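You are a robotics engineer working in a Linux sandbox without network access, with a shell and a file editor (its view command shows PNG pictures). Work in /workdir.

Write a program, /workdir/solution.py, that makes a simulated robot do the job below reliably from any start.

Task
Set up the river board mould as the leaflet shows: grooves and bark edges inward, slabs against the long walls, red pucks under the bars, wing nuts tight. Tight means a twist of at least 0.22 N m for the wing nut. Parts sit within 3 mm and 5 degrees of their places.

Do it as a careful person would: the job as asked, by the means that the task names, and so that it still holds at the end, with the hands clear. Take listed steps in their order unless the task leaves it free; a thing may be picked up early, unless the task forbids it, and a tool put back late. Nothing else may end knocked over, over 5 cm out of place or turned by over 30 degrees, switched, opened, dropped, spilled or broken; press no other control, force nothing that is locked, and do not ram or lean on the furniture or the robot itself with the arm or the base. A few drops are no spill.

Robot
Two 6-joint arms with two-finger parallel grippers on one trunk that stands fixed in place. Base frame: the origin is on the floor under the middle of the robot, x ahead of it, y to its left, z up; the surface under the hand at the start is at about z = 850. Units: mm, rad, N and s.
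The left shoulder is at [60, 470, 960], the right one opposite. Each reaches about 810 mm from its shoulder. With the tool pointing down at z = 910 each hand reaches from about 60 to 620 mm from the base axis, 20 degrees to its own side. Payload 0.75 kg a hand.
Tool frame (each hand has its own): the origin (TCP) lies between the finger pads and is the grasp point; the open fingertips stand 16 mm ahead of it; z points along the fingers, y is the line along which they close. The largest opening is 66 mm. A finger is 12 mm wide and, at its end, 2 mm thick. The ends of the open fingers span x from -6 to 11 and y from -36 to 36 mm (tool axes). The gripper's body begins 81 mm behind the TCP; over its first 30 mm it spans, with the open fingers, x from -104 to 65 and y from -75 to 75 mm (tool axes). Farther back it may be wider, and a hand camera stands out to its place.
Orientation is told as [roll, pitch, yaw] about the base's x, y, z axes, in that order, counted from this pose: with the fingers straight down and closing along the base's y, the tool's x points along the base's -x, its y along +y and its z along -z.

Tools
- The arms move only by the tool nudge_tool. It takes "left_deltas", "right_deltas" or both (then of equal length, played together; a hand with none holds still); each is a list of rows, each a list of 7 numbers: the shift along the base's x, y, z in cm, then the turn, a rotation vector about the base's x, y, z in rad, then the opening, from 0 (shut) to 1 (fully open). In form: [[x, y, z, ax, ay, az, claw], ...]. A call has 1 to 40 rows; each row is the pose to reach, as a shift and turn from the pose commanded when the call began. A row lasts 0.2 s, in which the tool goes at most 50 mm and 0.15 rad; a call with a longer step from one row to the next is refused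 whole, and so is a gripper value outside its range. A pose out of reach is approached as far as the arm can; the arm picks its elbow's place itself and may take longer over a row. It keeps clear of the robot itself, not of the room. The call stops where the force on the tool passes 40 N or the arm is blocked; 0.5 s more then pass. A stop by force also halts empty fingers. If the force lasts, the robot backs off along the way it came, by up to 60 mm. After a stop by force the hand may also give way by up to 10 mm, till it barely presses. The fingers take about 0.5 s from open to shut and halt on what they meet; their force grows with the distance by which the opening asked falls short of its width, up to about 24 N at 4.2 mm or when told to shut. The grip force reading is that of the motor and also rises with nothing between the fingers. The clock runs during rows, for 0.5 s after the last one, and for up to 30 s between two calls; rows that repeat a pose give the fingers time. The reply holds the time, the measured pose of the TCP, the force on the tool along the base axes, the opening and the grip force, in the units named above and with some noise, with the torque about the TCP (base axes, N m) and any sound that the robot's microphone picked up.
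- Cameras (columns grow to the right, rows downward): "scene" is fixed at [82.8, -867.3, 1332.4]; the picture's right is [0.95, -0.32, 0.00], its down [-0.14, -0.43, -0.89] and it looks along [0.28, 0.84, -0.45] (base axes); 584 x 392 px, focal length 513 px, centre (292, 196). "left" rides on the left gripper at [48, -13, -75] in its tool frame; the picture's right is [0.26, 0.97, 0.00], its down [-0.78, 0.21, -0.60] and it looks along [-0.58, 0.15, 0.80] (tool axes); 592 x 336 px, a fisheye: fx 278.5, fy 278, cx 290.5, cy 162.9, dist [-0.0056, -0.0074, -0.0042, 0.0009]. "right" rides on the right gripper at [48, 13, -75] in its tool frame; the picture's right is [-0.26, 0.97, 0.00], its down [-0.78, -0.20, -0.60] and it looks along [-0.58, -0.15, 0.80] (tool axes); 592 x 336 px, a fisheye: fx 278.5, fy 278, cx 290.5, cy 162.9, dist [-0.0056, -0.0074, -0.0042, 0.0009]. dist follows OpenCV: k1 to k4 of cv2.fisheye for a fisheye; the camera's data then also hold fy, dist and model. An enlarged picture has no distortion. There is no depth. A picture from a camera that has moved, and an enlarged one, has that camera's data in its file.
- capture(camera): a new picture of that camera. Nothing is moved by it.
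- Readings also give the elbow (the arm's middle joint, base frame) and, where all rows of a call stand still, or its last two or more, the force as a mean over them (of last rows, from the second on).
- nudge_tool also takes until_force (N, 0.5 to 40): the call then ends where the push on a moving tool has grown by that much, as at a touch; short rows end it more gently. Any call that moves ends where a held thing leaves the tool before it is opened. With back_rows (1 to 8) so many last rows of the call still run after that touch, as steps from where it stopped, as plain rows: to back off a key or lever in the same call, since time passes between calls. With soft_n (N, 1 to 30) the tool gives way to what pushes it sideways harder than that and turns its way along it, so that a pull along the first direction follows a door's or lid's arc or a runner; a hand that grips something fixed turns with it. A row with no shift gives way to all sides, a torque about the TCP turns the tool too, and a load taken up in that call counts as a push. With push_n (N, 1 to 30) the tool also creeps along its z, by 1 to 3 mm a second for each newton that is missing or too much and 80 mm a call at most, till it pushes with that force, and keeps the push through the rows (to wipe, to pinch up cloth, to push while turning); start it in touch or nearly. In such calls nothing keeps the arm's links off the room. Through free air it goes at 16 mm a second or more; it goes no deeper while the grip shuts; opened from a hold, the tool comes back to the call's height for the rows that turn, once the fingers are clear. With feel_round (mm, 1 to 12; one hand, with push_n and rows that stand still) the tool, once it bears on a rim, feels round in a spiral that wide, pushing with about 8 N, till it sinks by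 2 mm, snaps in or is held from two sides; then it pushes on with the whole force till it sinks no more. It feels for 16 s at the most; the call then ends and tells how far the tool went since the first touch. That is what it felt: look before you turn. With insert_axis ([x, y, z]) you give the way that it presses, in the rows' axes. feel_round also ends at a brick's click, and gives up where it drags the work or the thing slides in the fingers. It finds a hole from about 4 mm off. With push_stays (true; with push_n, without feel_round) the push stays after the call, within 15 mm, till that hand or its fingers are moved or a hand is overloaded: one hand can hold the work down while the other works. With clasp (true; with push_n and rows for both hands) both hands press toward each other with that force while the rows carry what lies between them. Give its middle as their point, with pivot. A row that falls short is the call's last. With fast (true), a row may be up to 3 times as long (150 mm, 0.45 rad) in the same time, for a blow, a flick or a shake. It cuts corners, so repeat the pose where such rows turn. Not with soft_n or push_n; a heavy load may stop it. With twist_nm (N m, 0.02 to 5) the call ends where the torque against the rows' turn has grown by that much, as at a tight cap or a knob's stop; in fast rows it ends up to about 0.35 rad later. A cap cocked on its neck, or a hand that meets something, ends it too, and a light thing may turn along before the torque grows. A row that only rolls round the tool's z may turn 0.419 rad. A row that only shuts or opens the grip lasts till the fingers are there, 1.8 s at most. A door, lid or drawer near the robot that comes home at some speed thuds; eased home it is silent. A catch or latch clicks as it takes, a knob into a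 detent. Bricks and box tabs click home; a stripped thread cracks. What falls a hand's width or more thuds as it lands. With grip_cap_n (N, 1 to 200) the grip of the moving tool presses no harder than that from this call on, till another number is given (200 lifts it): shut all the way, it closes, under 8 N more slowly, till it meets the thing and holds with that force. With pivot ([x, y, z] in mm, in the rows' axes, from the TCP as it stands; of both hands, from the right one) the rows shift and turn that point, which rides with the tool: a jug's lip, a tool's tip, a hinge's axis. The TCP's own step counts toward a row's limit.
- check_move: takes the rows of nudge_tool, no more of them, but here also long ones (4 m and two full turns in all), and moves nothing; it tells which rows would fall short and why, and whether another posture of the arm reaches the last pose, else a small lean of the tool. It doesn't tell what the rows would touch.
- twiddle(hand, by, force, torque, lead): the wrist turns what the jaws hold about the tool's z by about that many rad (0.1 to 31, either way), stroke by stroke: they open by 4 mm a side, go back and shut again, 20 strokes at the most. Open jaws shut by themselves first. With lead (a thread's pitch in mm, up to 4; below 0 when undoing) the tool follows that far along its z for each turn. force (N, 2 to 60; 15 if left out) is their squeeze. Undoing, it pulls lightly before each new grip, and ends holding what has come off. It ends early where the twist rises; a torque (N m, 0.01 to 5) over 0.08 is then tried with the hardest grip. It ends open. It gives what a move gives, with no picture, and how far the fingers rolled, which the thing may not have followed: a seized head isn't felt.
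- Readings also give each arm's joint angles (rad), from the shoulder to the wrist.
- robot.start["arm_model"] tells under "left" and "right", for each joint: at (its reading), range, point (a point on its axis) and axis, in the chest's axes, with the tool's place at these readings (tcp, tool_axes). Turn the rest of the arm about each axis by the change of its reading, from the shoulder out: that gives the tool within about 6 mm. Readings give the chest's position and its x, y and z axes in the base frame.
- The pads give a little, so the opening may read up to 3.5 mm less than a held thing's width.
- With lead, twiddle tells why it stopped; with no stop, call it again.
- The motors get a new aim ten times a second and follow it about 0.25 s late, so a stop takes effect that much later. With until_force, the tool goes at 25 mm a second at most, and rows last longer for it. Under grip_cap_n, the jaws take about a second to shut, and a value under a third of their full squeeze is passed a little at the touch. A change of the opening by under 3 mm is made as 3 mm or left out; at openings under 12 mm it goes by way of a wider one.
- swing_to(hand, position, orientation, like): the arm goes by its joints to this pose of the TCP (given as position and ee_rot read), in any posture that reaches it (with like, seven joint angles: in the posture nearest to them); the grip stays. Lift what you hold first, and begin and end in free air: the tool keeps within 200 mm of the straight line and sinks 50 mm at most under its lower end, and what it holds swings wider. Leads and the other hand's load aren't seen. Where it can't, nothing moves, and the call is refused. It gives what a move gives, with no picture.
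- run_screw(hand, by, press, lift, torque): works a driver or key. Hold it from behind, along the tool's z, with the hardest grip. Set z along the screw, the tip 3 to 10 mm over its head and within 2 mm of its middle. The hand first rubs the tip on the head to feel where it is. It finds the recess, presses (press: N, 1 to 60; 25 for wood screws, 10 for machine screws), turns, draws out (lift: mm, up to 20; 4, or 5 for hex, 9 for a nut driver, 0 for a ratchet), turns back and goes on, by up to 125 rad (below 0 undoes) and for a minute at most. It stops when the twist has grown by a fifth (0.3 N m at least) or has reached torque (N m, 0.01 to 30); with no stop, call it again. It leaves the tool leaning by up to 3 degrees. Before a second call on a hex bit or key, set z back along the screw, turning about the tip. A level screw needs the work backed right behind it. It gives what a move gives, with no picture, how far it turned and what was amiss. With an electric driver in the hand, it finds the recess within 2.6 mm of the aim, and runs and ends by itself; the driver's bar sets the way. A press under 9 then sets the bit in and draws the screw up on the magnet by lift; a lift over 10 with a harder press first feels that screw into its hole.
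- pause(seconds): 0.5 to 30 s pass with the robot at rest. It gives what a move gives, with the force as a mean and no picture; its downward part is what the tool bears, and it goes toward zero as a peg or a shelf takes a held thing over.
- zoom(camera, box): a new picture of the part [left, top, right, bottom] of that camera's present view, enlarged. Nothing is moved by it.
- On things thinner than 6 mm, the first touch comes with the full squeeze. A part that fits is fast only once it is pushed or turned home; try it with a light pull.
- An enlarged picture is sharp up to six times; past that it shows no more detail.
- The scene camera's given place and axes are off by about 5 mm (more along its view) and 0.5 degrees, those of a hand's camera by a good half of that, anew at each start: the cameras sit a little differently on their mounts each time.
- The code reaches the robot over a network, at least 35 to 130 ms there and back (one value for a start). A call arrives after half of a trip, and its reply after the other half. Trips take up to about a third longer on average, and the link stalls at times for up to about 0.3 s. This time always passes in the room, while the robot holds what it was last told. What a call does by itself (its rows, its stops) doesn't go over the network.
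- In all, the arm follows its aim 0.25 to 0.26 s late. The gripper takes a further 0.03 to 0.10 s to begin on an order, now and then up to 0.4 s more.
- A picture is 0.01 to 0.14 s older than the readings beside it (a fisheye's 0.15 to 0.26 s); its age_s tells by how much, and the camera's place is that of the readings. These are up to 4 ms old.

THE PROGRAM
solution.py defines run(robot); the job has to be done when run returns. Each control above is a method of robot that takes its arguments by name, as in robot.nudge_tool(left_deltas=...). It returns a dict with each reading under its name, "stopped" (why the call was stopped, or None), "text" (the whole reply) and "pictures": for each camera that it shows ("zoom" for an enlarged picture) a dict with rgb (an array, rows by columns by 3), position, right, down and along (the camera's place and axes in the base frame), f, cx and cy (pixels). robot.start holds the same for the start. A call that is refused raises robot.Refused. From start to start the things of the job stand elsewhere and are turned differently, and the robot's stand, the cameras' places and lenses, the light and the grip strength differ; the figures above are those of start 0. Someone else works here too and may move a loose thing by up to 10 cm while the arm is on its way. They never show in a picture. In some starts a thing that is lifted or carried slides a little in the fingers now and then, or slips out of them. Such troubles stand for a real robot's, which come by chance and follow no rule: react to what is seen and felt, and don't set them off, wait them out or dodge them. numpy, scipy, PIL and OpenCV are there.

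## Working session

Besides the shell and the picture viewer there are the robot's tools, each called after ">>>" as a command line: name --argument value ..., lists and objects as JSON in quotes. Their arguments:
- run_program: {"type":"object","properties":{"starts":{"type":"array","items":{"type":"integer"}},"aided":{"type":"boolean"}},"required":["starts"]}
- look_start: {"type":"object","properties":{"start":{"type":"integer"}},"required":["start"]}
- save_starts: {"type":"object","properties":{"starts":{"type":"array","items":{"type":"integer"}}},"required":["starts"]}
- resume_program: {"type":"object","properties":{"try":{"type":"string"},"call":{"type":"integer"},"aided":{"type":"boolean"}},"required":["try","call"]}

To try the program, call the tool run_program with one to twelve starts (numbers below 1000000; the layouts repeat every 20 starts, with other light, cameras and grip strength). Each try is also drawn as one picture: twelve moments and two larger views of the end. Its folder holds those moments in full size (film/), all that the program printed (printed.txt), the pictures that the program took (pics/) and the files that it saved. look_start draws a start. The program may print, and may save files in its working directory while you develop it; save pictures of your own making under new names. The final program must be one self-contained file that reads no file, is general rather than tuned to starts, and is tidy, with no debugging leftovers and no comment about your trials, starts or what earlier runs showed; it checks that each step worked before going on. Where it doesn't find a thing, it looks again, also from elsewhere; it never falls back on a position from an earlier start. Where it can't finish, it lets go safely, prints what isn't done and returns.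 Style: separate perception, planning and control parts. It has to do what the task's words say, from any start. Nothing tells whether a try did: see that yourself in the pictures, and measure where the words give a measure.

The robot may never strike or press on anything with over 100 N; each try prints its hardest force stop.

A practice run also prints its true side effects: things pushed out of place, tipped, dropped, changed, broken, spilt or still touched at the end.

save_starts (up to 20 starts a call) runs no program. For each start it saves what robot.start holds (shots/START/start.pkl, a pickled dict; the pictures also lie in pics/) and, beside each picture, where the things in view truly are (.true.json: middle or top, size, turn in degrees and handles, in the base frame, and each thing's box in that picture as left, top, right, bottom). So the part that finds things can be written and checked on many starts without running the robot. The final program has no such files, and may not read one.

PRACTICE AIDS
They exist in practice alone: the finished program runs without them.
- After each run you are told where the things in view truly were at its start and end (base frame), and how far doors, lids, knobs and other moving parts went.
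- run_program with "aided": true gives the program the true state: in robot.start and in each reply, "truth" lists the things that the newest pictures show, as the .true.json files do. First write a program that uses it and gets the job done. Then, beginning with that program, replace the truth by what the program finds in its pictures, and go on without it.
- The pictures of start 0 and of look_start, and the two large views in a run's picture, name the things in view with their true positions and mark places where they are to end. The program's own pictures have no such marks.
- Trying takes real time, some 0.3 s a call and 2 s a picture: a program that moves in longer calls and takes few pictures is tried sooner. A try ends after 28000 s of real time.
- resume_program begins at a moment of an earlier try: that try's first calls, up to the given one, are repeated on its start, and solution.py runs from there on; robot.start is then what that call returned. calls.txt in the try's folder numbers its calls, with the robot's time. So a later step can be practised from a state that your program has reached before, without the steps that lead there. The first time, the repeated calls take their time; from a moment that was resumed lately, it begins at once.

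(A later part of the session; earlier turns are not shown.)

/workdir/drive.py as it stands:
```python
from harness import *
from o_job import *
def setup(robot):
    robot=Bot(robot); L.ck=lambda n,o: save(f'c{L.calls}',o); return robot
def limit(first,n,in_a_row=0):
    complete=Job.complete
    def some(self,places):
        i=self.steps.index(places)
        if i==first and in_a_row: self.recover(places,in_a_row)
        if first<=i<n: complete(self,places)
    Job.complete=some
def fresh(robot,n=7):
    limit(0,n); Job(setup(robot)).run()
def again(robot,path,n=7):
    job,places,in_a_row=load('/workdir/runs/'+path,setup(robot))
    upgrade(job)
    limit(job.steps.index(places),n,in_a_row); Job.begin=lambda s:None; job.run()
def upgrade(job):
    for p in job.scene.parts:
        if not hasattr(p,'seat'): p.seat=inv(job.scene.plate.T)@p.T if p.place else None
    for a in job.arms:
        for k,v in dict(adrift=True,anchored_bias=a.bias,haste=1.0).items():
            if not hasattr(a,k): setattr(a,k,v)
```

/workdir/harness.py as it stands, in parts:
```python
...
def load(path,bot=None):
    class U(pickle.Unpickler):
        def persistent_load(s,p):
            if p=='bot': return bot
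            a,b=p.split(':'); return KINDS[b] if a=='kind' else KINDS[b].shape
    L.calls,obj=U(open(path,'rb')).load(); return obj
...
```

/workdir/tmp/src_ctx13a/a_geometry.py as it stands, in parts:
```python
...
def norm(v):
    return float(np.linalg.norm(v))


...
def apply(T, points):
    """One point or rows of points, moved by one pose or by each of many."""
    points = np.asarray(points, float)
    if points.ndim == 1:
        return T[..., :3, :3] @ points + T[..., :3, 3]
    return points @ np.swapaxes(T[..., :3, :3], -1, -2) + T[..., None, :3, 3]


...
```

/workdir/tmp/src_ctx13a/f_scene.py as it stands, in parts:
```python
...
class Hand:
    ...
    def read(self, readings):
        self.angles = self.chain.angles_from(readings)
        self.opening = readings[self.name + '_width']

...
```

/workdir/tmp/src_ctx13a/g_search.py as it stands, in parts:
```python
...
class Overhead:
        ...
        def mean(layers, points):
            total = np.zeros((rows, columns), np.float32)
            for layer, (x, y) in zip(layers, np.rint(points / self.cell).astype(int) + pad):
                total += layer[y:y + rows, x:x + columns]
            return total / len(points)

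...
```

>>> run_program --starts '[81,82,83,85,87,88,90,91,93,95,96,99]'

```text
start 81: the program ran to its end; ended at 2114 s after 1036 calls; force stops 0; side effects: none; picture: runs/043_start81/film.png
truly, at the start (base frame, mm): long mould wall middle [577.0, 110.0, 882.0], turned -96.0 degrees; end wall middle [483.0, 527.0, 882.0], turned -96.0 degrees; clamp bar middle [440.0, -99.0, 870.0], turned -96.0 degrees; long mould wall middle [636.0, 104.0, 882.0], turned 84.0 degrees; end wall middle [568.0, 571.0, 882.0], turned -96.0 degrees; clamp bar middle [434.0, -159.0, 870.0], turned -96.0 degrees; walnut slab middle [506.0, 350.0, 874.0], turned 174.0 degrees; ash slab middle [515.0, 441.0, 874.0], turned 174.0 degrees; pressure puck middle [333.0, -209.0, 869.0], turned -96.0 degrees; wide washer middle [328.0, -261.0, 871.0], turned -96.0 degrees; pressure puck middle [403.0, -216.0, 869.0], turned -96.0 degrees; wide washer middle [397.0, -269.0, 871.0], turned -96.0 degrees; pressure puck middle [472.0, -223.0, 869.0], turned -96.0 degrees; wide washer middle [467.0, -276.0, 871.0], turned -96.0 degrees; pressure puck middle [577.0, -223.0, 869.0], turned -26.0 degrees; wide washer middle [537.0, -283.0, 871.0], turned -96.0 degrees
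truly, at the end (base frame, mm): long mould wall middle [340.0, 135.0, 899.0], turned -96.0 degrees; end wall middle [445.0, 275.0, 899.0], turned 84.0 degrees; clamp bar middle [437.0, 204.0, 927.0], turned -96.0 degrees; long mould wall middle [515.0, 117.0, 899.0], turned 84.0 degrees; end wall middle [412.0, -24.0, 899.0], turned -96.0 degrees; clamp bar middle [419.0, 46.0, 927.0], turned -96.0 degrees; walnut slab middle [380.0, 132.0, 891.0], turned -96.0 degrees; ash slab middle [475.0, 120.0, 891.0], turned 84.0 degrees; pressure puck middle [365.0, 50.0, 911.0], turned -57.0 degrees; wide washer middle [506.0, 37.0, 936.0], turned 75.0 degrees; pressure puck middle [473.0, 41.0, 911.0], turned -144.0 degrees; wide washer middle [332.0, 54.0, 936.0], turned 21.0 degrees; pressure puck middle [383.0, 211.0, 911.0], turned 0.0 degrees; wide washer middle [523.0, 196.0, 936.0], turned -147.0 degrees; pressure puck middle [488.0, 199.0, 911.0], turned -124.0 degrees; wide washer middle [349.0, 214.0, 936.0], turned -73.0 degrees
The mould is set up.

start 82: the program ran to its end; ended at 1974 s after 979 calls; force stops 0; side effects: none; picture: runs/043_start82/film.png
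truly, at the start (base frame, mm): long mould wall middle [577.0, -40.0, 882.0], turned -96.0 degrees; end wall middle [483.0, 377.0, 882.0], turned -96.0 degrees; clamp bar middle [440.0, -249.0, 870.0], turned -96.0 degrees; long mould wall middle [636.0, -46.0, 882.0], turned 84.0 degrees; end wall middle [568.0, 421.0, 882.0], turned -96.0 degrees; clamp bar middle [434.0, -309.0, 870.0], turned -96.0 degrees; walnut slab middle [505.0, 200.0, 874.0], turned 174.0 degrees; ash slab middle [515.0, 291.0, 874.0], turned 174.0 degrees; pressure puck middle [333.0, -359.0, 869.0], turned -96.0 degrees; wide washer middle [328.0, -411.0, 871.0], turned -96.0 degrees; pressure puck middle [403.0, -366.0, 869.0], turned -96.0 degrees; wide washer middle [397.0, -419.0, 871.0], turned -96.0 degrees; pressure puck middle [507.0, -366.0, 869.0], turned -17.0 degrees; wide washer middle [467.0, -426.0, 871.0], turned -96.0 degrees; pressure puck middle [573.0, -386.0, 869.0], turned -176.0 degrees; wide washer middle [537.0, -433.0, 871.0], turned -96.0 degrees
truly, at the end (base frame, mm): long mould wall middle [340.0, -14.0, 899.0], turned -96.0 degrees; end wall middle [444.0, 126.0, 899.0], turned 84.0 degrees; clamp bar middle [418.0, -103.0, 927.0], turned -96.0 degrees; long mould wall middle [516.0, -32.0, 899.0], turned 84.0 degrees; end wall middle [411.0, -173.0, 899.0], turned -96.0 degrees; clamp bar middle [435.0, 56.0, 927.0], turned -96.0 degrees; walnut slab middle [379.0, -20.0, 891.0], turned -96.0 degrees; ash slab middle [475.0, -27.0, 891.0], turned 84.0 degrees; pressure puck middle [366.0, -99.0, 911.0], turned 18.0 degrees; wide washer middle [506.0, -112.0, 936.0], turned 79.0 degrees; pressure puck middle [472.0, -109.0, 911.0], turned 78.0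 degrees; wide washer middle [332.0, -95.0, 936.0], turned 83.0 degrees; pressure puck middle [382.0, 63.0, 911.0], turned -51.0 degrees; wide washer middle [349.0, 65.0, 936.0], turned 12.0 degrees; pressure puck middle [490.0, 50.0, 911.0], turned -122.0 degrees; wide washer middle [523.0, 46.0, 936.0], turned 32.0 degrees
The mould is set up.

start 83: the program ran to its end; ended at 1823 s after 968 calls; force stops 0; side effects: none; picture: runs/043_start83/film.png
truly, at the start (base frame, mm): long mould wall middle [527.0, 10.0, 882.0], turned -96.0 degrees; end wall middle [433.0, 427.0, 882.0], turned -96.0 degrees; clamp bar middle [390.0, -199.0, 870.0], turned -96.0 degrees; long mould wall middle [586.0, 4.0, 882.0], turned 84.0 degrees; end wall middle [553.0, 543.0, 877.0], turned 45.0 degrees; clamp bar middle [384.0, -259.0, 870.0], turned -96.0 degrees; walnut slab middle [455.0, 250.0, 874.0], turned 174.0 degrees; ash slab middle [465.0, 341.0, 874.0], turned 174.0 degrees; pressure puck middle [283.0, -309.0, 869.0], turned -96.0 degrees; wide washer middle [278.0, -361.0, 871.0], turned -96.0 degrees; pressure puck middle [353.0, -316.0, 869.0], turned -96.0 degrees; wide washer middle [347.0, -368.0, 871.0], turned -96.0 degrees; pressure puck middle [436.0, -331.0, 869.0], turned 6.0 degrees; wide washer middle [417.0, -376.0, 871.0], turned -96.0 degrees; pressure puck middle [518.0, -349.0, 869.0], turned 44.0 degrees; wide washer middle [487.0, -383.0, 871.0], turned -96.0 degrees
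truly, at the end (base frame, mm): long mould wall middle [289.0, 35.0, 899.0], turned -96.0 degrees; end wall middle [394.0, 175.0, 899.0], turned 84.0 degrees; clamp bar middle [370.0, -53.0, 927.0], turned -96.0 degrees; long mould wall middle [465.0, 17.0, 899.0], turned 84.0 degrees; end wall middle [362.0, -124.0, 899.0], turned 84.0 degrees; clamp bar middle [385.0, 105.0, 927.0], turned 84.0 degrees; walnut slab middle [329.0, 32.0, 891.0], turned -96.0 degrees; ash slab middle [424.0, 20.0, 891.0], turned 84.0 degrees; pressure puck middle [421.0, -60.0, 911.0], turned 93.0 degrees; wide washer middle [456.0, -63.0, 936.0], turned -153.0 degrees; pressure puck middle [315.0, -48.0, 911.0], turned -117.0 degrees; wide washer middle [282.0, -45.0, 936.0], turned -70.0 degrees; pressure puck middle [439.0, 100.0, 911.0], turned -121.0 degrees; wide washer middle [299.0, 114.0, 936.0], turned 51.0 degrees; pressure puck middle [332.0, 112.0, 911.0], turned -51.0 degrees; wide washer middle [473.0, 96.0, 936.0], turned -30.0 degrees
The mould is set up.

start 85: the program ran to its end; ended at 2023 s after 1074 calls; force stops 0; side effects: none; picture: runs/043_start85/film.png
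truly, at the start (base frame, mm): long mould wall middle [577.0, 60.0, 882.0], turned -96.0 degrees; end wall middle [483.0, 477.0, 882.0], turned -96.0 degrees; clamp bar middle [440.0, -149.0, 870.0], turned -96.0 degrees; long mould wall middle [636.0, 54.0, 882.0], turned 84.0 degrees; end wall middle [583.0, 543.0, 882.0], turned -73.0 degrees; clamp bar middle [434.0, -209.0, 870.0], turned -96.0 degrees; walnut slab middle [505.0, 300.0, 874.0], turned 174.0 degrees; ash slab middle [515.0, 391.0, 874.0], turned 174.0 degrees; pressure puck middle [333.0, -259.0, 869.0], turned -96.0 degrees; wide washer middle [328.0, -311.0, 871.0], turned -96.0 degrees; pressure puck middle [403.0, -266.0, 869.0], turned -96.0 degrees; wide washer middle [397.0, -319.0, 871.0], turned -96.0 degrees; pressure puck middle [472.0, -273.0, 869.0], turned -96.0 degrees; wide washer middle [467.0, -326.0, 871.0], turned -96.0 degrees; pressure puck middle [568.0, -359.0, 869.0], turned 144.0 degrees; wide washer middle [537.0, -333.0, 871.0], turned -96.0 degrees
truly, at the end (base frame, mm): long mould wall middle [340.0, 86.0, 899.0], turned -96.0 degrees; end wall middle [445.0, 227.0, 899.0], turned 84.0 degrees; clamp bar middle [420.0, -2.0, 927.0], turned -96.0 degrees; long mould wall middle [515.0, 68.0, 899.0], turned 84.0 degrees; end wall middle [412.0, -72.0, 899.0], turned -96.0 degrees; clamp bar middle [436.0, 157.0, 927.0], turned -96.0 degrees; walnut slab middle [380.0, 83.0, 891.0], turned -96.0 degrees; ash slab middle [475.0, 71.0, 891.0], turned 84.0 degrees; pressure puck middle [473.0, -9.0, 911.0], turned -10.0 degrees; wide washer middle [505.0, -13.0, 936.0], turned 34.0 degrees; pressure puck middle [367.0, 3.0, 911.0], turned 53.0 degrees; wide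 washer middle [332.0, 5.0, 936.0], turned 102.0 degrees; pressure puck middle [488.0, 150.0, 911.0], turned -91.0 degrees; wide washer middle [523.0, 147.0, 936.0], turned 40.0 degrees; pressure puck middle [381.0, 162.0, 911.0], turned -161.0 degrees; wide washer middle [349.0, 165.0, 936.0], turned 22.0 degrees
The mould is set up.

start 87: the program ran to its end; ended at 1911 s after 960 calls; force stops 0; side effects: none; picture: runs/043_start87/film.png
truly, at the start (base frame, mm): long mould wall middle [577.0, -40.0, 882.0], turned -96.0 degrees; end wall middle [483.0, 377.0, 882.0], turned -96.0 degrees; clamp bar middle [440.0, -249.0, 870.0], turned -96.0 degrees; long mould wall middle [622.0, -30.0, 882.0], turned 89.0 degrees; end wall middle [591.0, 509.0, 870.0], turned -115.0 degrees; clamp bar middle [434.0, -309.0, 870.0], turned -96.0 degrees; walnut slab middle [505.0, 200.0, 874.0], turned 174.0 degrees; ash slab middle [515.0, 291.0, 874.0], turned 174.0 degrees; pressure puck middle [333.0, -359.0, 869.0], turned -96.0 degrees; wide washer middle [328.0, -411.0, 871.0], turned -96.0 degrees; pressure puck middle [403.0, -366.0, 869.0], turned -96.0 degrees; wide washer middle [397.0, -419.0, 871.0], turned -96.0 degrees; pressure puck middle [489.0, -386.0, 869.0], turned 83.0 degrees; wide washer middle [467.0, -426.0, 871.0], turned -96.0 degrees; pressure puck middle [565.0, -385.0, 869.0], turned 56.0 degrees; wide washer middle [537.0, -433.0, 871.0], turned -96.0 degrees
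truly, at the end (base frame, mm): long mould wall middle [340.0, -15.0, 899.0], turned -96.0 degrees; end wall middle [442.0, 126.0, 899.0], turned 84.0 degrees; clamp bar middle [420.0, -105.0, 927.0], turned -96.0 degrees; long mould wall middle [516.0, -33.0, 899.0], turned 84.0 degrees; end wall middle [412.0, -173.0, 899.0], turned 84.0 degrees; clamp bar middle [437.0, 54.0, 927.0], turned 84.0 degrees; walnut slab middle [380.0, -20.0, 891.0], turned -96.0 degrees; ash slab middle [475.0, -27.0, 891.0], turned 84.0 degrees; pressure puck middle [366.0, -99.0, 911.0], turned 93.0 degrees; wide washer middle [506.0, -114.0, 936.0], turned 29.0 degrees; pressure puck middle [473.0, -108.0, 911.0], turned 43.0 degrees; wide washer middle [332.0, -95.0, 936.0], turned -98.0 degrees; pressure puck middle [383.0, 62.0, 911.0], turned -127.0 degrees; wide washer middle [348.0, 64.0, 936.0], turned -142.0 degrees; pressure puck middle [489.0, 50.0, 911.0], turned 111.0 degrees; wide washer middle [523.0, 45.0, 936.0], turned -20.0 degrees
The mould is set up.

start 88: the program ran to its end; ended at 2047 s after 1033 calls; force stops 0; side effects: none; picture: runs/043_start88/film.png
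truly, at the start (base frame, mm): long mould wall middle [577.0, 60.0, 882.0], turned -96.0 degrees; end wall middle [417.0, 480.0, 882.0], turned 82.0 degrees; clamp bar middle [440.0, -149.0, 870.0], turned -96.0 degrees; long mould wall middle [636.0, 54.0, 882.0], turned 84.0 degrees; end wall middle [564.0, 553.0, 882.0], turned 81.0 degrees; clamp bar middle [434.0, -209.0, 870.0], turned -96.0 degrees; walnut slab middle [505.0, 300.0, 874.0], turned 174.0 degrees; ash slab middle [515.0, 391.0, 874.0], turned 174.0 degrees; pressure puck middle [333.0, -259.0, 869.0], turned -96.0 degrees; wide washer middle [328.0, -311.0, 871.0], turned -96.0 degrees; pressure puck middle [403.0, -266.0, 869.0], turned -96.0 degrees; wide washer middle [397.0, -319.0, 871.0], turned -96.0 degrees; pressure puck middle [472.0, -273.0, 869.0], turned -96.0 degrees; wide washer middle [467.0, -326.0, 871.0], turned -96.0 degrees; pressure puck middle [587.0, -253.0, 869.0], turned -71.0 degrees; wide washer middle [537.0, -333.0, 871.0], turned -96.0 degrees
truly, at the end (base frame, mm): long mould wall middle [339.0, 86.0, 899.0], turned -96.0 degrees; end wall middle [443.0, 227.0, 899.0], turned 84.0 degrees; clamp bar middle [420.0, -2.0, 927.0], turned -96.0 degrees; long mould wall middle [515.0, 68.0, 899.0], turned 84.0 degrees; end wall middle [411.0, -72.0, 899.0], turned 84.0 degrees; clamp bar middle [434.0, 157.0, 927.0], turned -96.0 degrees; walnut slab middle [379.0, 84.0, 891.0], turned -96.0 degrees; ash slab middle [474.0, 71.0, 891.0], turned 84.0 degrees; pressure puck middle [471.0, -8.0, 911.0], turned 108.0 degrees; wide washer middle [506.0, -12.0, 936.0], turned 27.0 degrees; pressure puck middle [364.0, 3.0, 911.0], turned 63.0 degrees; wide washer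 middle [332.0, 6.0, 936.0], turned -164.0 degrees; pressure puck middle [380.0, 163.0, 911.0], turned 137.0 degrees; wide washer middle [348.0, 166.0, 936.0], turned 29.0 degrees; pressure puck middle [487.0, 151.0, 911.0], turned 117.0 degrees; wing nut middle [506.0, -12.0, 947.0], turned -6.0 degrees
The mould is set up.

start 90: the program ran to its end; ended at 2009 s after 997 calls; force stops 0; side effects: none; picture: runs/043_start90/film.png
truly, at the start (base frame, mm): long mould wall middle [577.0, 10.0, 882.0], turned -96.0 degrees; end wall middle [483.0, 427.0, 882.0], turned -96.0 degrees; clamp bar middle [440.0, -199.0, 870.0], turned -96.0 degrees; long mould wall middle [636.0, 4.0, 882.0], turned 84.0 degrees; end wall middle [598.0, 559.0, 877.0], turned 22.0 degrees; clamp bar middle [434.0, -259.0, 870.0], turned -96.0 degrees; walnut slab middle [505.0, 250.0, 874.0], turned 174.0 degrees; ash slab middle [515.0, 341.0, 874.0], turned 174.0 degrees; pressure puck middle [333.0, -309.0, 869.0], turned -96.0 degrees; wide washer middle [328.0, -361.0, 871.0], turned -96.0 degrees; pressure puck middle [403.0, -316.0, 869.0], turned -96.0 degrees; wide washer middle [397.0, -368.0, 871.0], turned -96.0 degrees; pressure puck middle [472.0, -323.0, 869.0], turned -96.0 degrees; wide washer middle [467.0, -375.0, 871.0], turned -96.0 degrees; pressure puck middle [565.0, -344.0, 869.0], turned 29.0 degrees; wide washer middle [537.0, -383.0, 871.0], turned -96.0 degrees
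truly, at the end (base frame, mm): long mould wall middle [340.0, 36.0, 899.0], turned -96.0 degrees; end wall middle [441.0, 176.0, 899.0], turned 84.0 degrees; clamp bar middle [420.0, -53.0, 927.0], turned -96.0 degrees; long mould wall middle [515.0, 17.0, 899.0], turned 84.0 degrees; end wall middle [411.0, -123.0, 899.0], turned 84.0 degrees; clamp bar middle [436.0, 105.0, 927.0], turned 84.0 degrees; walnut slab middle [381.0, 30.0, 891.0], turned -96.0 degrees; ash slab middle [475.0, 20.0, 891.0], turned 84.0 degrees; pressure puck middle [472.0, -59.0, 911.0], turned 68.0 degrees; wide washer middle [507.0, -63.0, 936.0], turned 36.0 degrees; pressure puck middle [366.0, -50.0, 911.0], turned 45.0 degrees; wide washer middle [332.0, -45.0, 936.0], turned 142.0 degrees; pressure puck middle [489.0, 99.0, 911.0], turned 98.0 degrees; wide washer middle [348.0, 114.0, 936.0], turned 169.0 degrees; pressure puck middle [382.0, 110.0, 911.0], turned -68.0 degrees; wide washer middle [523.0, 96.0, 936.0], turned 8.0 degrees
The mould is set up.

start 91: the program ran to its end; ended at 2188 s after 1065 calls; force stops 0; side effects: none; picture: runs/043_start91/film.png
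truly, at the start (base frame, mm): long mould wall middle [577.0, 10.0, 882.0], turned -96.0 degrees; end wall middle [483.0, 427.0, 882.0], turned -96.0 degrees; clamp bar middle [440.0, -199.0, 870.0], turned -96.0 degrees; long mould wall middle [636.0, 4.0, 882.0], turned 84.0 degrees; end wall middle [581.0, 541.0, 870.0], turned 94.0 degrees; clamp bar middle [434.0, -259.0, 870.0], turned -96.0 degrees; walnut slab middle [505.0, 250.0, 874.0], turned 174.0 degrees; ash slab middle [515.0, 341.0, 874.0], turned 174.0 degrees; pressure puck middle [333.0, -309.0, 869.0], turned -96.0 degrees; wide washer middle [328.0, -361.0, 871.0], turned -96.0 degrees; pressure puck middle [403.0, -316.0, 869.0], turned -96.0 degrees; wide washer middle [397.0, -368.0, 871.0], turned -96.0 degrees; pressure puck middle [440.0, -319.0, 869.0], turned 114.0 degrees; wide washer middle [467.0, -375.0, 871.0], turned -96.0 degrees; pressure puck middle [601.0, -373.0, 869.0], turned -35.0 degrees; wide washer middle [537.0, -383.0, 871.0], turned -96.0 degrees
truly, at the end (base frame, mm): long mould wall middle [340.0, 36.0, 899.0], turned -96.0 degrees; end wall middle [442.0, 177.0, 899.0], turned 84.0 degrees; clamp bar middle [421.0, -54.0, 927.0], turned -96.0 degrees; long mould wall middle [516.0, 18.0, 899.0], turned 84.0 degrees; end wall middle [413.0, -122.0, 899.0], turned 84.0 degrees; clamp bar middle [437.0, 107.0, 927.0], turned 84.0 degrees; walnut slab middle [380.0, 33.0, 891.0], turned -96.0 degrees; ash slab middle [475.0, 22.0, 891.0], turned 84.0 degrees; pressure puck middle [381.0, 111.0, 911.0], turned 60.0 degrees; wide washer middle [506.0, -62.0, 936.0], turned 94.0 degrees; pressure puck middle [368.0, -48.0, 911.0], turned -142.0 degrees; wide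 washer middle [333.0, -44.0, 936.0], turned -99.0 degrees; pressure puck middle [474.0, -58.0, 911.0], turned -71.0 degrees; wide washer middle [349.0, 115.0, 936.0], turned -167.0 degrees; pressure puck middle [488.0, 103.0, 911.0], turned -132.0 degrees; wing nut middle [507.0, -62.0, 947.0], turned -12.0 degrees
The mould is set up.

start 93: the program ran to its end; ended at 1834 s after 940 calls; force stops 0; side effects: none; picture: runs/043_start93/film.png
truly, at the start (base frame, mm): long mould wall middle [527.0, 10.0, 882.0], turned -96.0 degrees; end wall middle [463.0, 415.0, 882.0], turned 95.0 degrees; clamp bar middle [390.0, -199.0, 870.0], turned -96.0 degrees; long mould wall middle [586.0, 4.0, 882.0], turned 84.0 degrees; end wall middle [554.0, 529.0, 879.0], turned -155.0 degrees; clamp bar middle [384.0, -259.0, 870.0], turned -96.0 degrees; walnut slab middle [455.0, 250.0, 874.0], turned 174.0 degrees; ash slab middle [465.0, 341.0, 874.0], turned 174.0 degrees; pressure puck middle [283.0, -309.0, 869.0], turned -96.0 degrees; wide washer middle [278.0, -361.0, 871.0], turned -96.0 degrees; pressure puck middle [346.0, -322.0, 869.0], turned 161.0 degrees; wide washer middle [347.0, -368.0, 871.0], turned -96.0 degrees; pressure puck middle [422.0, -323.0, 869.0], turned -96.0 degrees; wide washer middle [417.0, -376.0, 871.0], turned -96.0 degrees; pressure puck middle [551.0, -303.0, 869.0], turned 58.0 degrees; wide washer middle [487.0, -383.0, 871.0], turned -96.0 degrees
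truly, at the end (base frame, mm): long mould wall middle [290.0, 36.0, 899.0], turned -96.0 degrees; end wall middle [391.0, 176.0, 899.0], turned -96.0 degrees; clamp bar middle [370.0, -53.0, 927.0], turned -96.0 degrees; long mould wall middle [466.0, 17.0, 899.0], turned 84.0 degrees; end wall middle [364.0, -123.0, 899.0], turned 84.0 degrees; clamp bar middle [387.0, 105.0, 927.0], turned -96.0 degrees; walnut slab middle [330.0, 33.0, 891.0], turned -96.0 degrees; ash slab middle [425.0, 20.0, 891.0], turned 84.0 degrees; pressure puck middle [316.0, -48.0, 911.0], turned -117.0 degrees; wide washer middle [457.0, -63.0, 936.0], turned -179.0 degrees; pressure puck middle [422.0, -61.0, 911.0], turned -85.0 degrees; wide washer middle [283.0, -44.0, 936.0], turned 136.0 degrees; pressure puck middle [439.0, 100.0, 911.0], turned 90.0 degrees; wide washer middle [299.0, 115.0, 936.0], turned 74.0 degrees; pressure puck middle [333.0, 111.0, 911.0], turned 8.0 degrees; wide washer middle [473.0, 97.0, 936.0], turned 18.0 degrees
The mould is set up.

start 95: the program ran to its end; ended at 1939 s after 991 calls; force stops 0; side effects: none; picture: runs/043_start95/film.png
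truly, at the start (base frame, mm): long mould wall middle [527.0, 60.0, 882.0], turned -96.0 degrees; end wall middle [433.0, 477.0, 882.0], turned -96.0 degrees; clamp bar middle [390.0, -149.0, 870.0], turned -96.0 degrees; long mould wall middle [586.0, 54.0, 882.0], turned 84.0 degrees; end wall middle [509.0, 617.0, 870.0], turned 90.0 degrees; clamp bar middle [384.0, -209.0, 870.0], turned -96.0 degrees; walnut slab middle [455.0, 300.0, 874.0], turned 174.0 degrees; ash slab middle [465.0, 391.0, 874.0], turned 174.0 degrees; pressure puck middle [283.0, -259.0, 869.0], turned -96.0 degrees; wide washer middle [278.0, -311.0, 871.0], turned -96.0 degrees; pressure puck middle [353.0, -266.0, 869.0], turned -96.0 degrees; wide washer middle [347.0, -318.0, 871.0], turned -96.0 degrees; pressure puck middle [422.0, -273.0, 869.0], turned -96.0 degrees; wide washer middle [417.0, -325.0, 871.0], turned -96.0 degrees; pressure puck middle [514.0, -266.0, 869.0], turned 3.0 degrees; wide washer middle [487.0, -333.0, 871.0], turned -96.0 degrees
truly, at the end (base frame, mm): long mould wall middle [290.0, 86.0, 899.0], turned -96.0 degrees; end wall middle [392.0, 227.0, 899.0], turned 84.0 degrees; clamp bar middle [370.0, -2.0, 927.0], turned -96.0 degrees; long mould wall middle [466.0, 68.0, 899.0], turned 84.0 degrees; end wall middle [364.0, -73.0, 899.0], turned 84.0 degrees; clamp bar middle [386.0, 156.0, 927.0], turned -96.0 degrees; walnut slab middle [331.0, 83.0, 891.0], turned -96.0 degrees; ash slab middle [425.0, 71.0, 891.0], turned 84.0 degrees; pressure puck middle [422.0, -9.0, 911.0], turned -42.0 degrees; wide washer middle [456.0, -12.0, 936.0], turned 90.0 degrees; pressure puck middle [316.0, 2.0, 911.0], turned 35.0 degrees; wide washer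 middle [282.0, 6.0, 936.0], turned 136.0 degrees; pressure puck middle [333.0, 162.0, 911.0], turned -116.0 degrees; wide washer middle [473.0, 147.0, 936.0], turned -52.0 degrees; pressure puck middle [438.0, 151.0, 911.0], turned -18.0 degrees; wide washer middle [298.0, 165.0, 936.0], turned 6.0 degrees
The mould is set up.

start 96: the program ran to its end; ended at 1821 s after 929 calls; force stops 0; side effects: none; picture: runs/043_start96/film.png
truly, at the start (base frame, mm): long mould wall middle [527.0, 10.0, 882.0], turned -96.0 degrees; end wall middle [370.0, 510.0, 882.0], turned -133.0 degrees; clamp bar middle [390.0, -199.0, 870.0], turned -96.0 degrees; long mould wall middle [586.0, 4.0, 882.0], turned 84.0 degrees; end wall middle [549.0, 539.0, 877.0], turned -49.0 degrees; clamp bar middle [384.0, -259.0, 870.0], turned -96.0 degrees; walnut slab middle [455.0, 250.0, 874.0], turned 174.0 degrees; ash slab middle [465.0, 341.0, 874.0], turned 174.0 degrees; pressure puck middle [283.0, -309.0, 869.0], turned -96.0 degrees; wide washer middle [278.0, -361.0, 871.0], turned -96.0 degrees; pressure puck middle [353.0, -316.0, 869.0], turned -96.0 degrees; wide washer middle [347.0, -368.0, 871.0], turned -96.0 degrees; pressure puck middle [422.0, -323.0, 869.0], turned -96.0 degrees; wide washer middle [417.0, -376.0, 871.0], turned -96.0 degrees; pressure puck middle [514.0, -351.0, 869.0], turned -120.0 degrees; wide washer middle [487.0, -383.0, 871.0], turned -96.0 degrees
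truly, at the end (base frame, mm): long mould wall middle [289.0, 36.0, 899.0], turned -96.0 degrees; end wall middle [392.0, 176.0, 899.0], turned 84.0 degrees; clamp bar middle [370.0, -53.0, 927.0], turned -96.0 degrees; long mould wall middle [465.0, 17.0, 899.0], turned 84.0 degrees; end wall middle [362.0, -123.0, 899.0], turned 84.0 degrees; clamp bar middle [386.0, 106.0, 927.0], turned 84.0 degrees; walnut slab middle [330.0, 33.0, 891.0], turned -96.0 degrees; ash slab middle [425.0, 20.0, 891.0], turned 84.0 degrees; pressure puck middle [316.0, -48.0, 911.0], turned -56.0 degrees; wide washer middle [456.0, -63.0, 936.0], turned 149.0 degrees; pressure puck middle [423.0, -59.0, 911.0], turned 5.0 degrees; wide washer middle [282.0, -45.0, 936.0], turned 14.0 degrees; pressure puck middle [332.0, 111.0, 911.0], turned 79.0 degrees; wide washer middle [299.0, 115.0, 936.0], turned 10.0 degrees; pressure puck middle [439.0, 100.0, 911.0], turned -172.0 degrees; wide washer middle [472.0, 97.0, 936.0], turned 15.0 degrees
The mould is set up.

start 99: the program ran to its end; ended at 1766 s after 923 calls; force stops 0; side effects: none; picture: runs/043_start99/film.png
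truly, at the start (base frame, mm): long mould wall middle [577.0, -40.0, 882.0], turned -96.0 degrees; end wall middle [483.0, 377.0, 882.0], turned -96.0 degrees; clamp bar middle [440.0, -249.0, 870.0], turned -96.0 degrees; long mould wall middle [636.0, -46.0, 882.0], turned 84.0 degrees; end wall middle [561.0, 485.0, 870.0], turned 83.0 degrees; clamp bar middle [434.0, -309.0, 870.0], turned -96.0 degrees; walnut slab middle [505.0, 200.0, 874.0], turned 174.0 degrees; ash slab middle [515.0, 291.0, 874.0], turned 174.0 degrees; pressure puck middle [333.0, -359.0, 869.0], turned -96.0 degrees; wide washer middle [328.0, -411.0, 871.0], turned -96.0 degrees; pressure puck middle [403.0, -366.0, 869.0], turned -96.0 degrees; wide washer middle [397.0, -418.0, 871.0], turned -96.0 degrees; pressure puck middle [472.0, -373.0, 869.0], turned -96.0 degrees; wide washer middle [467.0, -425.0, 871.0], turned -96.0 degrees; pressure puck middle [582.0, -447.0, 869.0], turned 29.0 degrees; wide washer middle [537.0, -433.0, 871.0], turned -96.0 degrees
truly, at the end (base frame, mm): long mould wall middle [339.0, -14.0, 899.0], turned -96.0 degrees; end wall middle [441.0, 127.0, 899.0], turned 84.0 degrees; clamp bar middle [420.0, -103.0, 927.0], turned -95.0 degrees; long mould wall middle [515.0, -32.0, 899.0], turned 84.0 degrees; end wall middle [413.0, -173.0, 899.0], turned -96.0 degrees; clamp bar middle [435.0, 55.0, 927.0], turned 84.0 degrees; walnut slab middle [379.0, -20.0, 891.0], turned -96.0 degrees; ash slab middle [475.0, -26.0, 891.0], turned 84.0 degrees; pressure puck middle [472.0, -109.0, 911.0], turned 34.0 degrees; wide washer middle [507.0, -112.0, 936.0], turned 180.0 degrees; pressure puck middle [368.0, -98.0, 911.0], turned 48.0 degrees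; wide washer middle [332.0, -95.0, 936.0], turned -130.0 degrees; pressure puck middle [489.0, 50.0, 911.0], turned 135.0 degrees; wide washer middle [348.0, 65.0, 936.0], turned 139.0 degrees; pressure puck middle [381.0, 61.0, 911.0], turned 144.0 degrees; wide washer middle [522.0, 47.0, 936.0], turned -30.0 degrees
The mould is set up.
```

```bash
cd /workdir; cat > tmp/chk.py <<'EOF'
import numpy as np,sys
"""rows: start: LW LW EW EW bar bar walnut ash puck*4 (x y each)"""
def check(text):
    a=np.radians(-95.9); R=np.array([[np.cos(a),np.sin(a)],[-np.sin(a),np.cos(a)]])
    for line in text.strip().split('\n'):
        s,v=line.split(':'); p=np.array(v.replace(',',' ').split(),float).reshape(-1,2); q=(p-p[:2].mean(0))@R.T
        want=np.array([(0,87.5)]*2+[(150,0)]*2+[(80,0)]*2+[(0,0)]*2+[(80,53.5)]*4)
        e=np.linalg.norm(np.abs(q)-want,axis=1)
        print(s,'LW',e[:2].round(1),'EW',e[2:4].round(1),'bar',e[4:6].round(1),'slabs',q[6].round(1),q[7].round(1),'pucks',e[8:].round(1))
check(open(sys.argv[1]).read())
EOF
cat > tmp/t43.txt <<'EOF'
81: 340 135 515 117, 445 275 412 -24, 437 204 419 46, 380 132 475 120, 365 50 473 41 383 211 488 199
82: 340 -14 516 -32, 444 126 411 -173, 418 -103 435 56, 379 -20 475 -27, 366 -99 472 -109 382 63 490 50
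83: 289 35 465 17, 394 175 362 -124, 370 -53 385 105, 329 32 424 20, 421 -60 315 -48 439 100 332 112
85: 340 86 515 68, 445 227 412 -72, 420 -2 436 157, 380 83 475 71, 473 -9 367 3 488 150 381 162
87: 340 -15 516 -33, 442 126 412 -173, 420 -105 437 54, 380 -20 475 -27, 366 -99 473 -108 383 62 489 50
88: 339 86 515 68, 443 227 411 -72, 420 -2 434 157, 379 84 474 71, 471 -8 364 3 380 163 487 151
90: 340 36 515 17, 441 176 411 -123, 420 -53 436 105, 381 30 475 20, 472 -59 366 -50 489 99 382 110
91: 340 36 516 18, 442 177 413 -122, 421 -54 437 107, 380 33 475 22, 381 111 368 -48 474 -58 488 103
93: 290 36 466 17, 391 176 364 -123, 370 -53 387 105, 330 33 425 20, 316 -48 422 -61 439 100 333 111
95: 290 86 466 68, 392 227 364 -73, 370 -2 386 156, 331 83 425 71, 422 -9 316 2 333 162 438 151
96: 289 36 465 17, 392 176 362 -123, 370 -53 386 106, 330 33 425 20, 316 -48 423 -59 332 111 439 100
99: 339 -14 515 -32, 441 127 413 -173, 420 -103 435 55, 379 -20 475 -26, 472 -109 368 -98 489 50 381 61
EOF
python3 tmp/chk.py tmp/t43.txt; for d in runs/043_*; do echo "== $d"; ./lg $d | grep "!!!\|CRASH\|no plan\|blocked\|SOUND\|STOPPED" | grep -v "torque grew" | cut -c1-130; done
```

```text
81 LW [0.5 0.5] EW [2.1 0.8] bar [2.  0.5] slabs [ -1.1 -47.9] [ 1.1 47.9] pucks [2.2 0.5 0.5 1.4]
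82 LW [1. 1.] EW [0.6 1.8] bar [1.8 1.4] slabs [  2.1 -49. ] [-0.9 47.2] pucks [2.  1.4 1.4 1.2]
83 LW [1. 1.] EW [1.6 0.9] bar [1.4 0.6] slabs [ -1.  -48.4] [ 1.1 47.4] pucks [1.4 0.6 0.6 0.9]
85 LW [0.5 0.5] EW [2.2 0.2] bar [0.9 0.5] slabs [ -1.1 -47.9] [ 1.1 47.9] pucks [1.1 0.9 1.4 1.5]
87 LW [1. 1.] EW [1.6 0.6] bar [1.4 1.8] slabs [  1.  -48.2] [-1.8 47.1] pucks [1.1 1.1 0.9 0.4]
88 LW [1. 1.] EW [1.  0.6] bar [1.4 1.3] slabs [ -2.  -48.5] [ 1.1 47.4] pucks [1.  1.6 2.2 1.4]
90 LW [0.7 0.7] EW [1.9 1.1] bar [0.7 1.1] slabs [  1.3 -46.6] [ 1.6 47.9] pucks [0.7 2.4 1.6 1.7]
91 LW [1. 1.] EW [1.6 0.5] bar [1.9 0.9] slabs [ -1.  -48.4] [ 0.1 47.3] pucks [2.3 1.7 1.  2.4]
93 LW [1.1 1.1] EW [2.4 1.4] bar [0.2 1.3] slabs [ -1.5 -48.4] [ 1.6 47.4] pucks [0.7 2.6 0.7 0.6]
95 LW [1. 1.] EW [1.6 1.6] bar [0.6 0.6] slabs [ -1.1 -47.4] [ 1.1 47.4] pucks [1.4 1.1 0.1 1.4]
96 LW [1.1 1.1] EW [0.5 0.5] bar [1.2 0.8] slabs [ -1.6 -47.4] [ 1.5 48.4] pucks [0.6 1.1 0.6 0.8]
99 LW [1. 1.] EW [1.6 1.6] bar [1.3 1.6] slabs [  1.9 -48.1] [-1.9 48.1] pucks [0.9 2.6 1.2 1.5]
== runs/043_start81
[45 125s] !!! SETBACK lost sight of the LW 
[100 225s] !!! SETBACK the part lies otherwise than planned for 
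== runs/043_start82
[69 168s] !!! SETBACK lost sight of the LW 
[622 1259s] STOPPED nudge_tool stopped in row 13 (right hand): the held thing left the tool; the commanded pose is now the measure
[811 1661s] STOPPED nudge_tool stopped in row 20 (left hand): the held thing left the tool; the commanded pose is now the measured
[905 1846s] STOPPED nudge_tool stopped in row 12 (left hand): the held thing left the tool; the commanded pose is now the measured
[936 1905s] STOPPED nudge_tool stopped in row 12 (left hand): the held thing left the tool; the commanded pose is now the measured
== runs/043_start83
== runs/043_start85
[764 1356s] STOPPED nudge_tool stopped in row 9 (right hand): the held thing left the tool; the commanded pose is now the measured
[783 1392s] STOPPED nudge_tool stopped in row 8 (right hand): the held thing left the tool; the commanded pose is now the measured
[803 1433s] STOPPED nudge_tool stopped in row 9 (right hand): the held thing left the tool; the commanded pose is now the measured
[1003 1845s] !!! SETBACK lost sight of the nut 
== runs/043_start87
== runs/043_start88
[49 132s] !!! SETBACK lost sight of the LW 
[759 1435s] STOPPED nudge_tool stopped in row 10 (right hand): the held thing left the tool; the commanded pose is now the measure
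[777 1474s] STOPPED nudge_tool stopped in row 8 (right hand): the held thing left the tool; the commanded pose is now the measured
[804 1527s] STOPPED nudge_tool stopped in row 7 (right hand): the held thing left the tool; the commanded pose is now the measured
== runs/043_start90
[174 351s] !!! SETBACK lost sight of the EW 
== runs/043_start91
[177 346s] STOPPED nudge_tool stopped in row 8 (right hand): the held thing left the tool; the commanded pose is now the measured 
[177 346s] !!! SETBACK stopped in row 8 (right hand): the held thing left the tool; the commanded pose is now the measured one 
[419 806s] !!! SETBACK lost sight of the puck 
[529 1054s] STOPPED nudge_tool stopped in row 6 (left hand): the held thing left the tool; the commanded pose is now the measured 
[529 1054s] !!! SETBACK stopped in row 6 (left hand): the held thing left the tool; the commanded pose is now the measured one 
== runs/043_start93
== runs/043_start95
[45 122s] !!! SETBACK lost sight of the LW 
[711 1323s] STOPPED nudge_tool stopped in row 1 (left hand): the held thing left the tool; the commanded pose is now the measured 
[711 1323s] !!! SETBACK stopped in row 1 (left hand): the held thing left the tool; the commanded pose is now the measured one 
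[880 1696s] STOPPED nudge_tool stopped in row 11 (left hand): the held thing left the tool; the commanded pose is now the measured
== runs/043_start96
== runs/043_start99
[250 476s] !!! SETBACK lost sight of the walnut 
[905 1735s] STOPPED nudge_tool stopped in row 12 (left hand): the held thing left the tool; the commanded pose is now the measured
```

```bash
cd /workdir; cat > tmp/chk2.py <<'EOF'
import sys; sys.path.insert(0,'/workdir')
from replay import *
np.set_printoptions(precision=1,suppress=True,linewidth=170)
a=np.radians(-95.9); R=np.array([[np.cos(a),np.sin(a)],[-np.sin(a),np.cos(a)]])
for line in open('/workdir/tmp/t43.txt').read().strip().split('\n'):
    s,v=line.split(':'); p=np.array(v.replace(',',' ').split(),float).reshape(-1,2); q=(p-p[:2].mean(0))@R.T
    run=f'/workdir/runs/043_start{s}'
    cks=sorted(glob.glob(run+'/c*.ck'),key=lambda f:int(f.split('/c')[-1][:-3])); job,_,_=load(cks[-1],None); sc=job.scene
    out=[]
    for pk in sc.parts:
        if pk.kind is PUCK:
            l=apply(inv(sc.plate.T),pk.at)[:2]; t=min(q[8:],key=lambda t:norm(t-l)); w=pk.place.T[:2,3]
            out.append(f'{np.sign(w).astype(int)} est{l-w} true{t-w}')
    print(s,' | '.join(sorted(out)))
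EOF
python3 tmp/chk2.py
```

```text
81 [ 1 -1] est[ 1.3 -0.5] true[ 2.  -0.9] | [-1  1] est[ 0.9 -1.2] true[ 1.2 -0.8] | [-1 -1] est[-0.7  0.2] true[0.  0.5] | [1 1] est[-0.6  0.3] true[-0.1  0.5]
82 [ 1 -1] est[ 0.8 -0.2] true[ 2.  -0.4] | [-1  1] est[0.1 0.3] true[1.  0.7] | [-1 -1] est[-1.6 -0. ] true[-0.8 -1.1] | [1 1] est[ 0.7 -0.7] true[ 1.  -0.9]
83 [ 1 -1] est[ 0.3 -0.4] true[-0.  -0.6] | [-1  1] est[0.1 0.2] true[0.  0.6] | [-1 -1] est[-1.8  0.1] true[-0.9 -0.1] | [1 1] est[ 0.9 -0.8] true[ 1.  -0.9]
85 [ 1 -1] est[-0.4  1.8] true[-0.2  0.9] | [-1  1] est[ 0.5 -1. ] true[ 1.2 -0.8] | [-1 -1] est[-0.  -0.9] true[ 0.2 -1.5] | [1 1] est[0.2 0.3] true[0.9 0.6]
87 [ 1 -1] est[ 0.2 -0.1] true[ 1.  -0.5] | [-1  1] est[-0.9  0.1] true[ 0.1 -0.4] | [-1 -1] est[-1.4  0.1] true[-0.9 -0.1] | [1 1] est[-1.2 -0.1] true[-1.1 -0.1]
88 [ 1 -1] est[ 0.2 -1.3] true[ 0.1 -1.6] | [-1  1] est[ 0.5 -1. ] true[ 0.2 -1.4] | [-1 -1] est[-0.4 -1.2] true[-0.7 -2.1] | [1 1] est[ 0.2 -1.7] true[ 0. -1.]
90 [ 1 -1] est[ 0.3 -0.4] true[2.4 0.2] | [-1  1] est[0.6 0.5] true[1.6 0.2] | [-1 -1] est[-0.5 -0.7] true[ 1.6 -0.3] | [1 1] est[-0.1 -0.4] true[ 0.5 -0.4]
91 [ 1 -1] est[0.4 1.6] true[0.8 1.5] | [-1  1] est[-1.7 -1.8] true[-1.8 -1.6] | [-1 -1] est[ 1.4 -1.1] true[ 1.3 -1.9] | [1 1] est[-0.8  0.5] true[-0.2  1. ]
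93 [ 1 -1] est[ 0.8 -0.1] true[ 0.5 -0.5] | [-1  1] est[ 0.2 -0.4] true[ 0.6 -0.4] | [-1 -1] est[-0.2  0. ] true[0.6 0.1] | [1 1] est[ 1.8 -0.9] true[ 2.5 -0.7]
95 [ 1 -1] est[ 1.4 -0.4] true[ 1.  -0.5] | [-1  1] est[ 0.3 -1.3] true[ 0.2 -1.4] | [-1 -1] est[0.2 0.1] true[0.1 0. ] | [1 1] est[ 1.  -0.5] true[ 1.  -0.9]
96 [ 1 -1] est[0.3 0.3] true[0.4 0.5] | [-1  1] est[0.7 0.1] true[0.5 0.6] | [-1 -1] est[ 0.2 -0.2] true[0.6 0.1] | [1 1] est[-0.1  0.1] true[0.3 1. ]
99 [ 1 -1] est[-0.4  1.3] true[0.7 2.5] | [-1  1] est[-0.   0.5] true[1.  0.7] | [-1 -1] est[ 0.1 -0.4] true[ 1.2 -0.9] | [1 1] est[ 0.7 -0.9] true[0.9 0.1]
```

```bash
cd /workdir; X="learn\|home [1-9]\|CK\|slips"; W=170 ./lr 043_start81 43 56 "$X" | head -50; W=170 ./lr 043_start95 43 50 "$X" | head -40
```

```text
[43 88s] seek LW * 0.84 0.8 [582. 108. 882.] -96 0
[43 88s] seek LW * 0.85 0.73 [642. 102. 882.] 84 0
[43 88s] seek LW 0.6 0.43 [583. 121. 882.] -96 0
[43 88s] seek LW 0.58 0.43 [579. 91. 882.] -96 0
[43 88s] seek LW 0.59 0.36 [643. 116. 882.] 84 0
[43 88s] seek bar * 0.85 0.84 [438. -160. 870.] 174 0
[43 88s] seek bar * 0.84 0.84 [444. -101. 870.] 174 0
[43 88s] seek bar 0.6 0.37 [457. -102. 870.] 174 0
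[43 88s] seek bar 0.58 0.36 [453. -162. 870.] 174 0
[43 88s] seek bar 0.57 0.35 [421. -158. 870.] 174 0
[43 88s] seek walnut * 0.7 0.91 [511. 349. 875.] 174 0
[43 88s] seek walnut 0.56 0.49 [489. 352. 875.] 174 0
[43 88s] seek walnut 0.43 0.54 [538. 347. 875.] 174 0
[43 88s] seek walnut 0.5 0.47 [523. 348. 875.] 174 0
[43 88s] seek ash * 0.83 0.77 [521. 439. 875.] 174 0
[43 88s] seek ash 0.69 0.42 [538. 437. 875.] 174 0
[43 88s] seek ash 0.69 0.38 [521. 452. 875.] -2 0
[43 88s] seek ash 0.69 0.38 [504. 441. 875.] 174 0
[43 88s] seek puck * 0.84 0.85 [581. -225. 869.] 0 0
[43 88s] seek puck * 0.87 0.8 [476. -225. 869.] -3 0
[43 88s] seek puck * 0.86 0.79 [406. -217. 869.] 0 0
[43 88s] seek puck * 0.88 0.78 [337. -210. 869.] 0 0
[43 88s] seek puck 0.15 0.02 [566. -218. 869.] 0 0
[43 88s] seek puck 0.07 0.02 [421. -219. 869.] 0 0
[43 88s] seek puck 0.06 0.01 [352. -212. 869.] 0 0
[43 88s] seek EW * 0.94 0.78 [575. 569. 879.] 174 1
[43 88s] seek EW 0.91 0.77 [576. 569. 875.] 174 3
[43 88s] seek EW 0.82 0.73 [577. 570. 872.] 174 4
[43 88s] seek EW * 0.92 0.66 [489. 525. 881.] 174 1
[43 88s] seek EW 0.87 0.67 [490. 525. 880.] 174 1
[43 88s] seek EW 0.76 0.54 [491. 522. 872.] 174 6
[43 88s] seek washer * 0.87 0.98 [331. -263. 871.] -6 0
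[43 88s] seek washer * 0.75 0.83 [471. -277. 871.] 0 0
[43 88s] seek washer * 0.77 0.81 [401. -270. 871.] -5 0
[43 88s] seek washer * 0.72 0.69 [541. -285. 871.] 0 0
[43 88s] seek washer 0.67 0.59 [545. -287. 863.] 0 0
[43 88s] seek washer 0.63 0.57 [401. -273. 863.] 0 0
[43 88s] seek washer 0.66 0.56 [473. -280. 863.] 0 0
[43 88s] seek washer 0.66 0.54 [330. -264. 863.] 0 0
[43 88s] seek washer 0.55 0.23 [328. -324. 871.] 0 0
[43 88s] seek nut * 0.87 0.73 [419. -334. 870.] -71 89
[43 88s] seek nut * 0.79 0.73 [325. -326. 872.] 84 0
[43 88s] seek nut * 0.78 0.71 [394. -333. 872.] 82 0
[43 88s] seek nut * 0.63 0.57 [534. -348. 872.] 79 0
[43 88s] seek nut 0.64 0.41 [407. -327. 871.] 15 90
[43 88s] seek nut 0.44 0.39 [685. 263. 870.] -42 90
[43 88s] seek nut 0.69 0.29 [422. -329. 872.] 150 0
[43 88s] seek nut 0.43 0.31 [409. -323. 871.] -21 90
[43 88s] seek nut 0.45 0.28 [407. -333. 872.] 23 0
[43 88s] seek nut 0.4 0.27 [331. -331. 871.] -96 91
[43 86s] seek LW * 0.86 0.87 [526. 62. 882.] -95 0
[43 86s] seek LW * 0.85 0.78 [585. 56. 882.] 85 0
[43 86s] seek LW 0.59 0.43 [528. 91. 882.] -96 0
[43 86s] seek LW 0.62 0.38 [524. 48. 882.] -95 0
[43 86s] seek LW 0.59 0.38 [586. 70. 882.] 84 0
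[43 86s] seek bar * 0.88 0.84 [384. -208. 870.] 174 0
[43 86s] seek bar * 0.88 0.83 [390. -148. 870.] 174 0
[43 86s] seek bar 0.56 0.45 [403. -149. 870.] 174 0
[43 86s] seek bar 0.58 0.37 [369. -206. 870.] 174 0
[43 86s] seek bar 0.57 0.34 [372. -146. 870.] 174 0
[43 86s] seek walnut * 0.68 0.86 [455. 302. 874.] 175 0
[43 86s] seek walnut 0.43 0.58 [456. 315. 874.] -5 0
[43 86s] seek walnut 0.49 0.51 [467. 301. 874.] 175 0
[43 86s] seek walnut 0.54 0.44 [434. 304. 874.] 175 0
[43 86s] seek ash * 0.83 0.77 [463. 393. 874.] 175 0
[43 86s] seek ash 0.67 0.44 [482. 390. 874.] 174 0
[43 86s] seek ash 0.7 0.39 [464. 405. 874.] -2 0
[43 86s] seek ash 0.71 0.35 [450. 394. 874.] 175 0
[43 86s] seek puck * 0.89 0.87 [423. -272. 869.] -1 0
[43 86s] seek puck * 0.87 0.86 [515. -265. 869.] 0 0
[43 86s] seek puck * 0.88 0.84 [284. -258. 869.] 0 0
[43 86s] seek puck * 0.88 0.81 [353. -265. 869.] 0 0
[43 86s] seek puck 0.1 0.03 [298. -257. 869.] 0 0
[43 86s] seek puck 0.08 0.02 [499. -263. 869.] 0 0
[43 86s] seek puck 0.07 0.01 [286. -243. 869.] 0 0
[43 86s] seek EW * 0.9 0.8 [431. 478. 876.] 174 2
[43 86s] seek EW * 0.91 0.7 [507. 618. 868.] 0 4
[43 86s] seek EW 0.83 0.73 [432. 478. 872.] 174 2
[43 86s] seek EW 0.81 0.66 [505. 617. 870.] 0 4
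[43 86s] seek washer * 0.92 1.0 [279. -311. 871.] 7 0
[43 86s] seek washer * 0.82 0.94 [348. -318. 871.] 6 0
[43 86s] seek washer * 0.81 0.91 [418. -324. 871.] -3 0
[43 86s] seek washer * 0.74 0.76 [487. -331. 871.] 0 0
[43 86s] seek washer 0.71 0.5 [277. -313. 863.] -6 0
[43 86s] seek washer 0.61 0.54 [347. -320. 863.] 0 0
[43 86s] seek washer 0.62 0.5 [420. -327. 863.] 0 0
[43 86s] seek washer 0.61 0.45 [491. -333. 863.] 0 0
[43 86s] seek washer 0.53 0.36 [272. -374. 871.] 0 0
[43 86s] seek nut * 0.79 0.85 [272. -374. 872.] 84 0
[43 86s] seek nut * 0.72 0.77 [342. -380. 872.] 83 0
```

```bash
cd /workdir; X="learn\|home [1-9]\|CK\|slips\|seek [bwapEn]"; for a in "81 44 52" "95 44 50" "88 48 53" "82 68 73"; do set -- $a; echo == $1; W=150 ./lr 043_start$1 $2 $3 "$X" | grep "SETBACK\|found\|refind\|===\|saw\|fit" | head -12; done
```

```text
== 81
[45 125s] fit left [0.51 295.] [0.09 0.14 -0.73 0.06 0.07 0.02] [plate 0.02, LW 0.01, LW 0.62]
[45 125s] fit left [0.51 295.] [0.12 0.11 -0.78 0.07 0.07 0.02] [plate 0.03, LW 0.01, LW 0.62]
[50 142s] fit left [0.82 897.] [0.11 -0.02 -0.04 0.02 0. -0.02] [plate 0.84, LW 0.64, bar 0.65, bar 0.83, walnut 0.98, ash 0.82]
[52 148s] fit left [0.86 1003.] [0.1 0.11 0.07 0.09 0.11 -0.01] [plate 0.80, LW 0.69, bar 0.91, walnut 1.00, ash 0.84]
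[52 148s] refind [0.84]
[52 148s] found LW [603.66 22.79 862.] -95.47711919370113 [0. -0. 1.]
[52 148s] fit left [0.84 1068.] [0.12 -0.01 -0.05 0. -0.01 -0.01] [plate 0.85, LW 0.77, bar 0.66, bar 0.81, walnut 0.98, ash 0.82, LW 0.87]
[52 148s] fit left [0.89 1192.] [0.13 0. 0.13 0.05 0.06 -0.02] [plate 0.81, LW 0.91, bar 0.92, walnut 1.00, ash 0.85, LW 0.84]
[52 148s] === move LW left stop 14.9 [-15. 0. 28.] lean 40
== 95
[45 122s] fit left [0.45 470.] [-0.38 -0.68 -0.07 -0.05 0.12 0.14] [plate 0.49, LW 0.03, LW 0.61]
[45 122s] fit left [0.47 442.] [-0.41 -0.74 -0.07 -0.03 0.12 0.15] [plate 0.50, LW 0.03, LW 0.60]
[50 134s] fit left [0.83 792.] [-0.03 0.05 -0.08 -0. 0.02 -0.] [plate 0.90, LW 0.65, bar 0.81, walnut 0.98, ash 0.99]
== 88
[53 142s] fit left [0.87 863.] [0.16 0.01 0.17 -0.04 0.01 0.01] [plate 0.83, LW 0.87, bar 0.80, bar 0.83, walnut 0.98, puck 0.84]
== 82
[69 168s] fit right [0.57 238.] [0.01 0. -0. -0. -0. 0.] [LW 0.01]
[69 168s] fit right [0.56 296.] [-0.52 0.03 -0.21 -0. 0.02 0.02] [LW 0.11]
```

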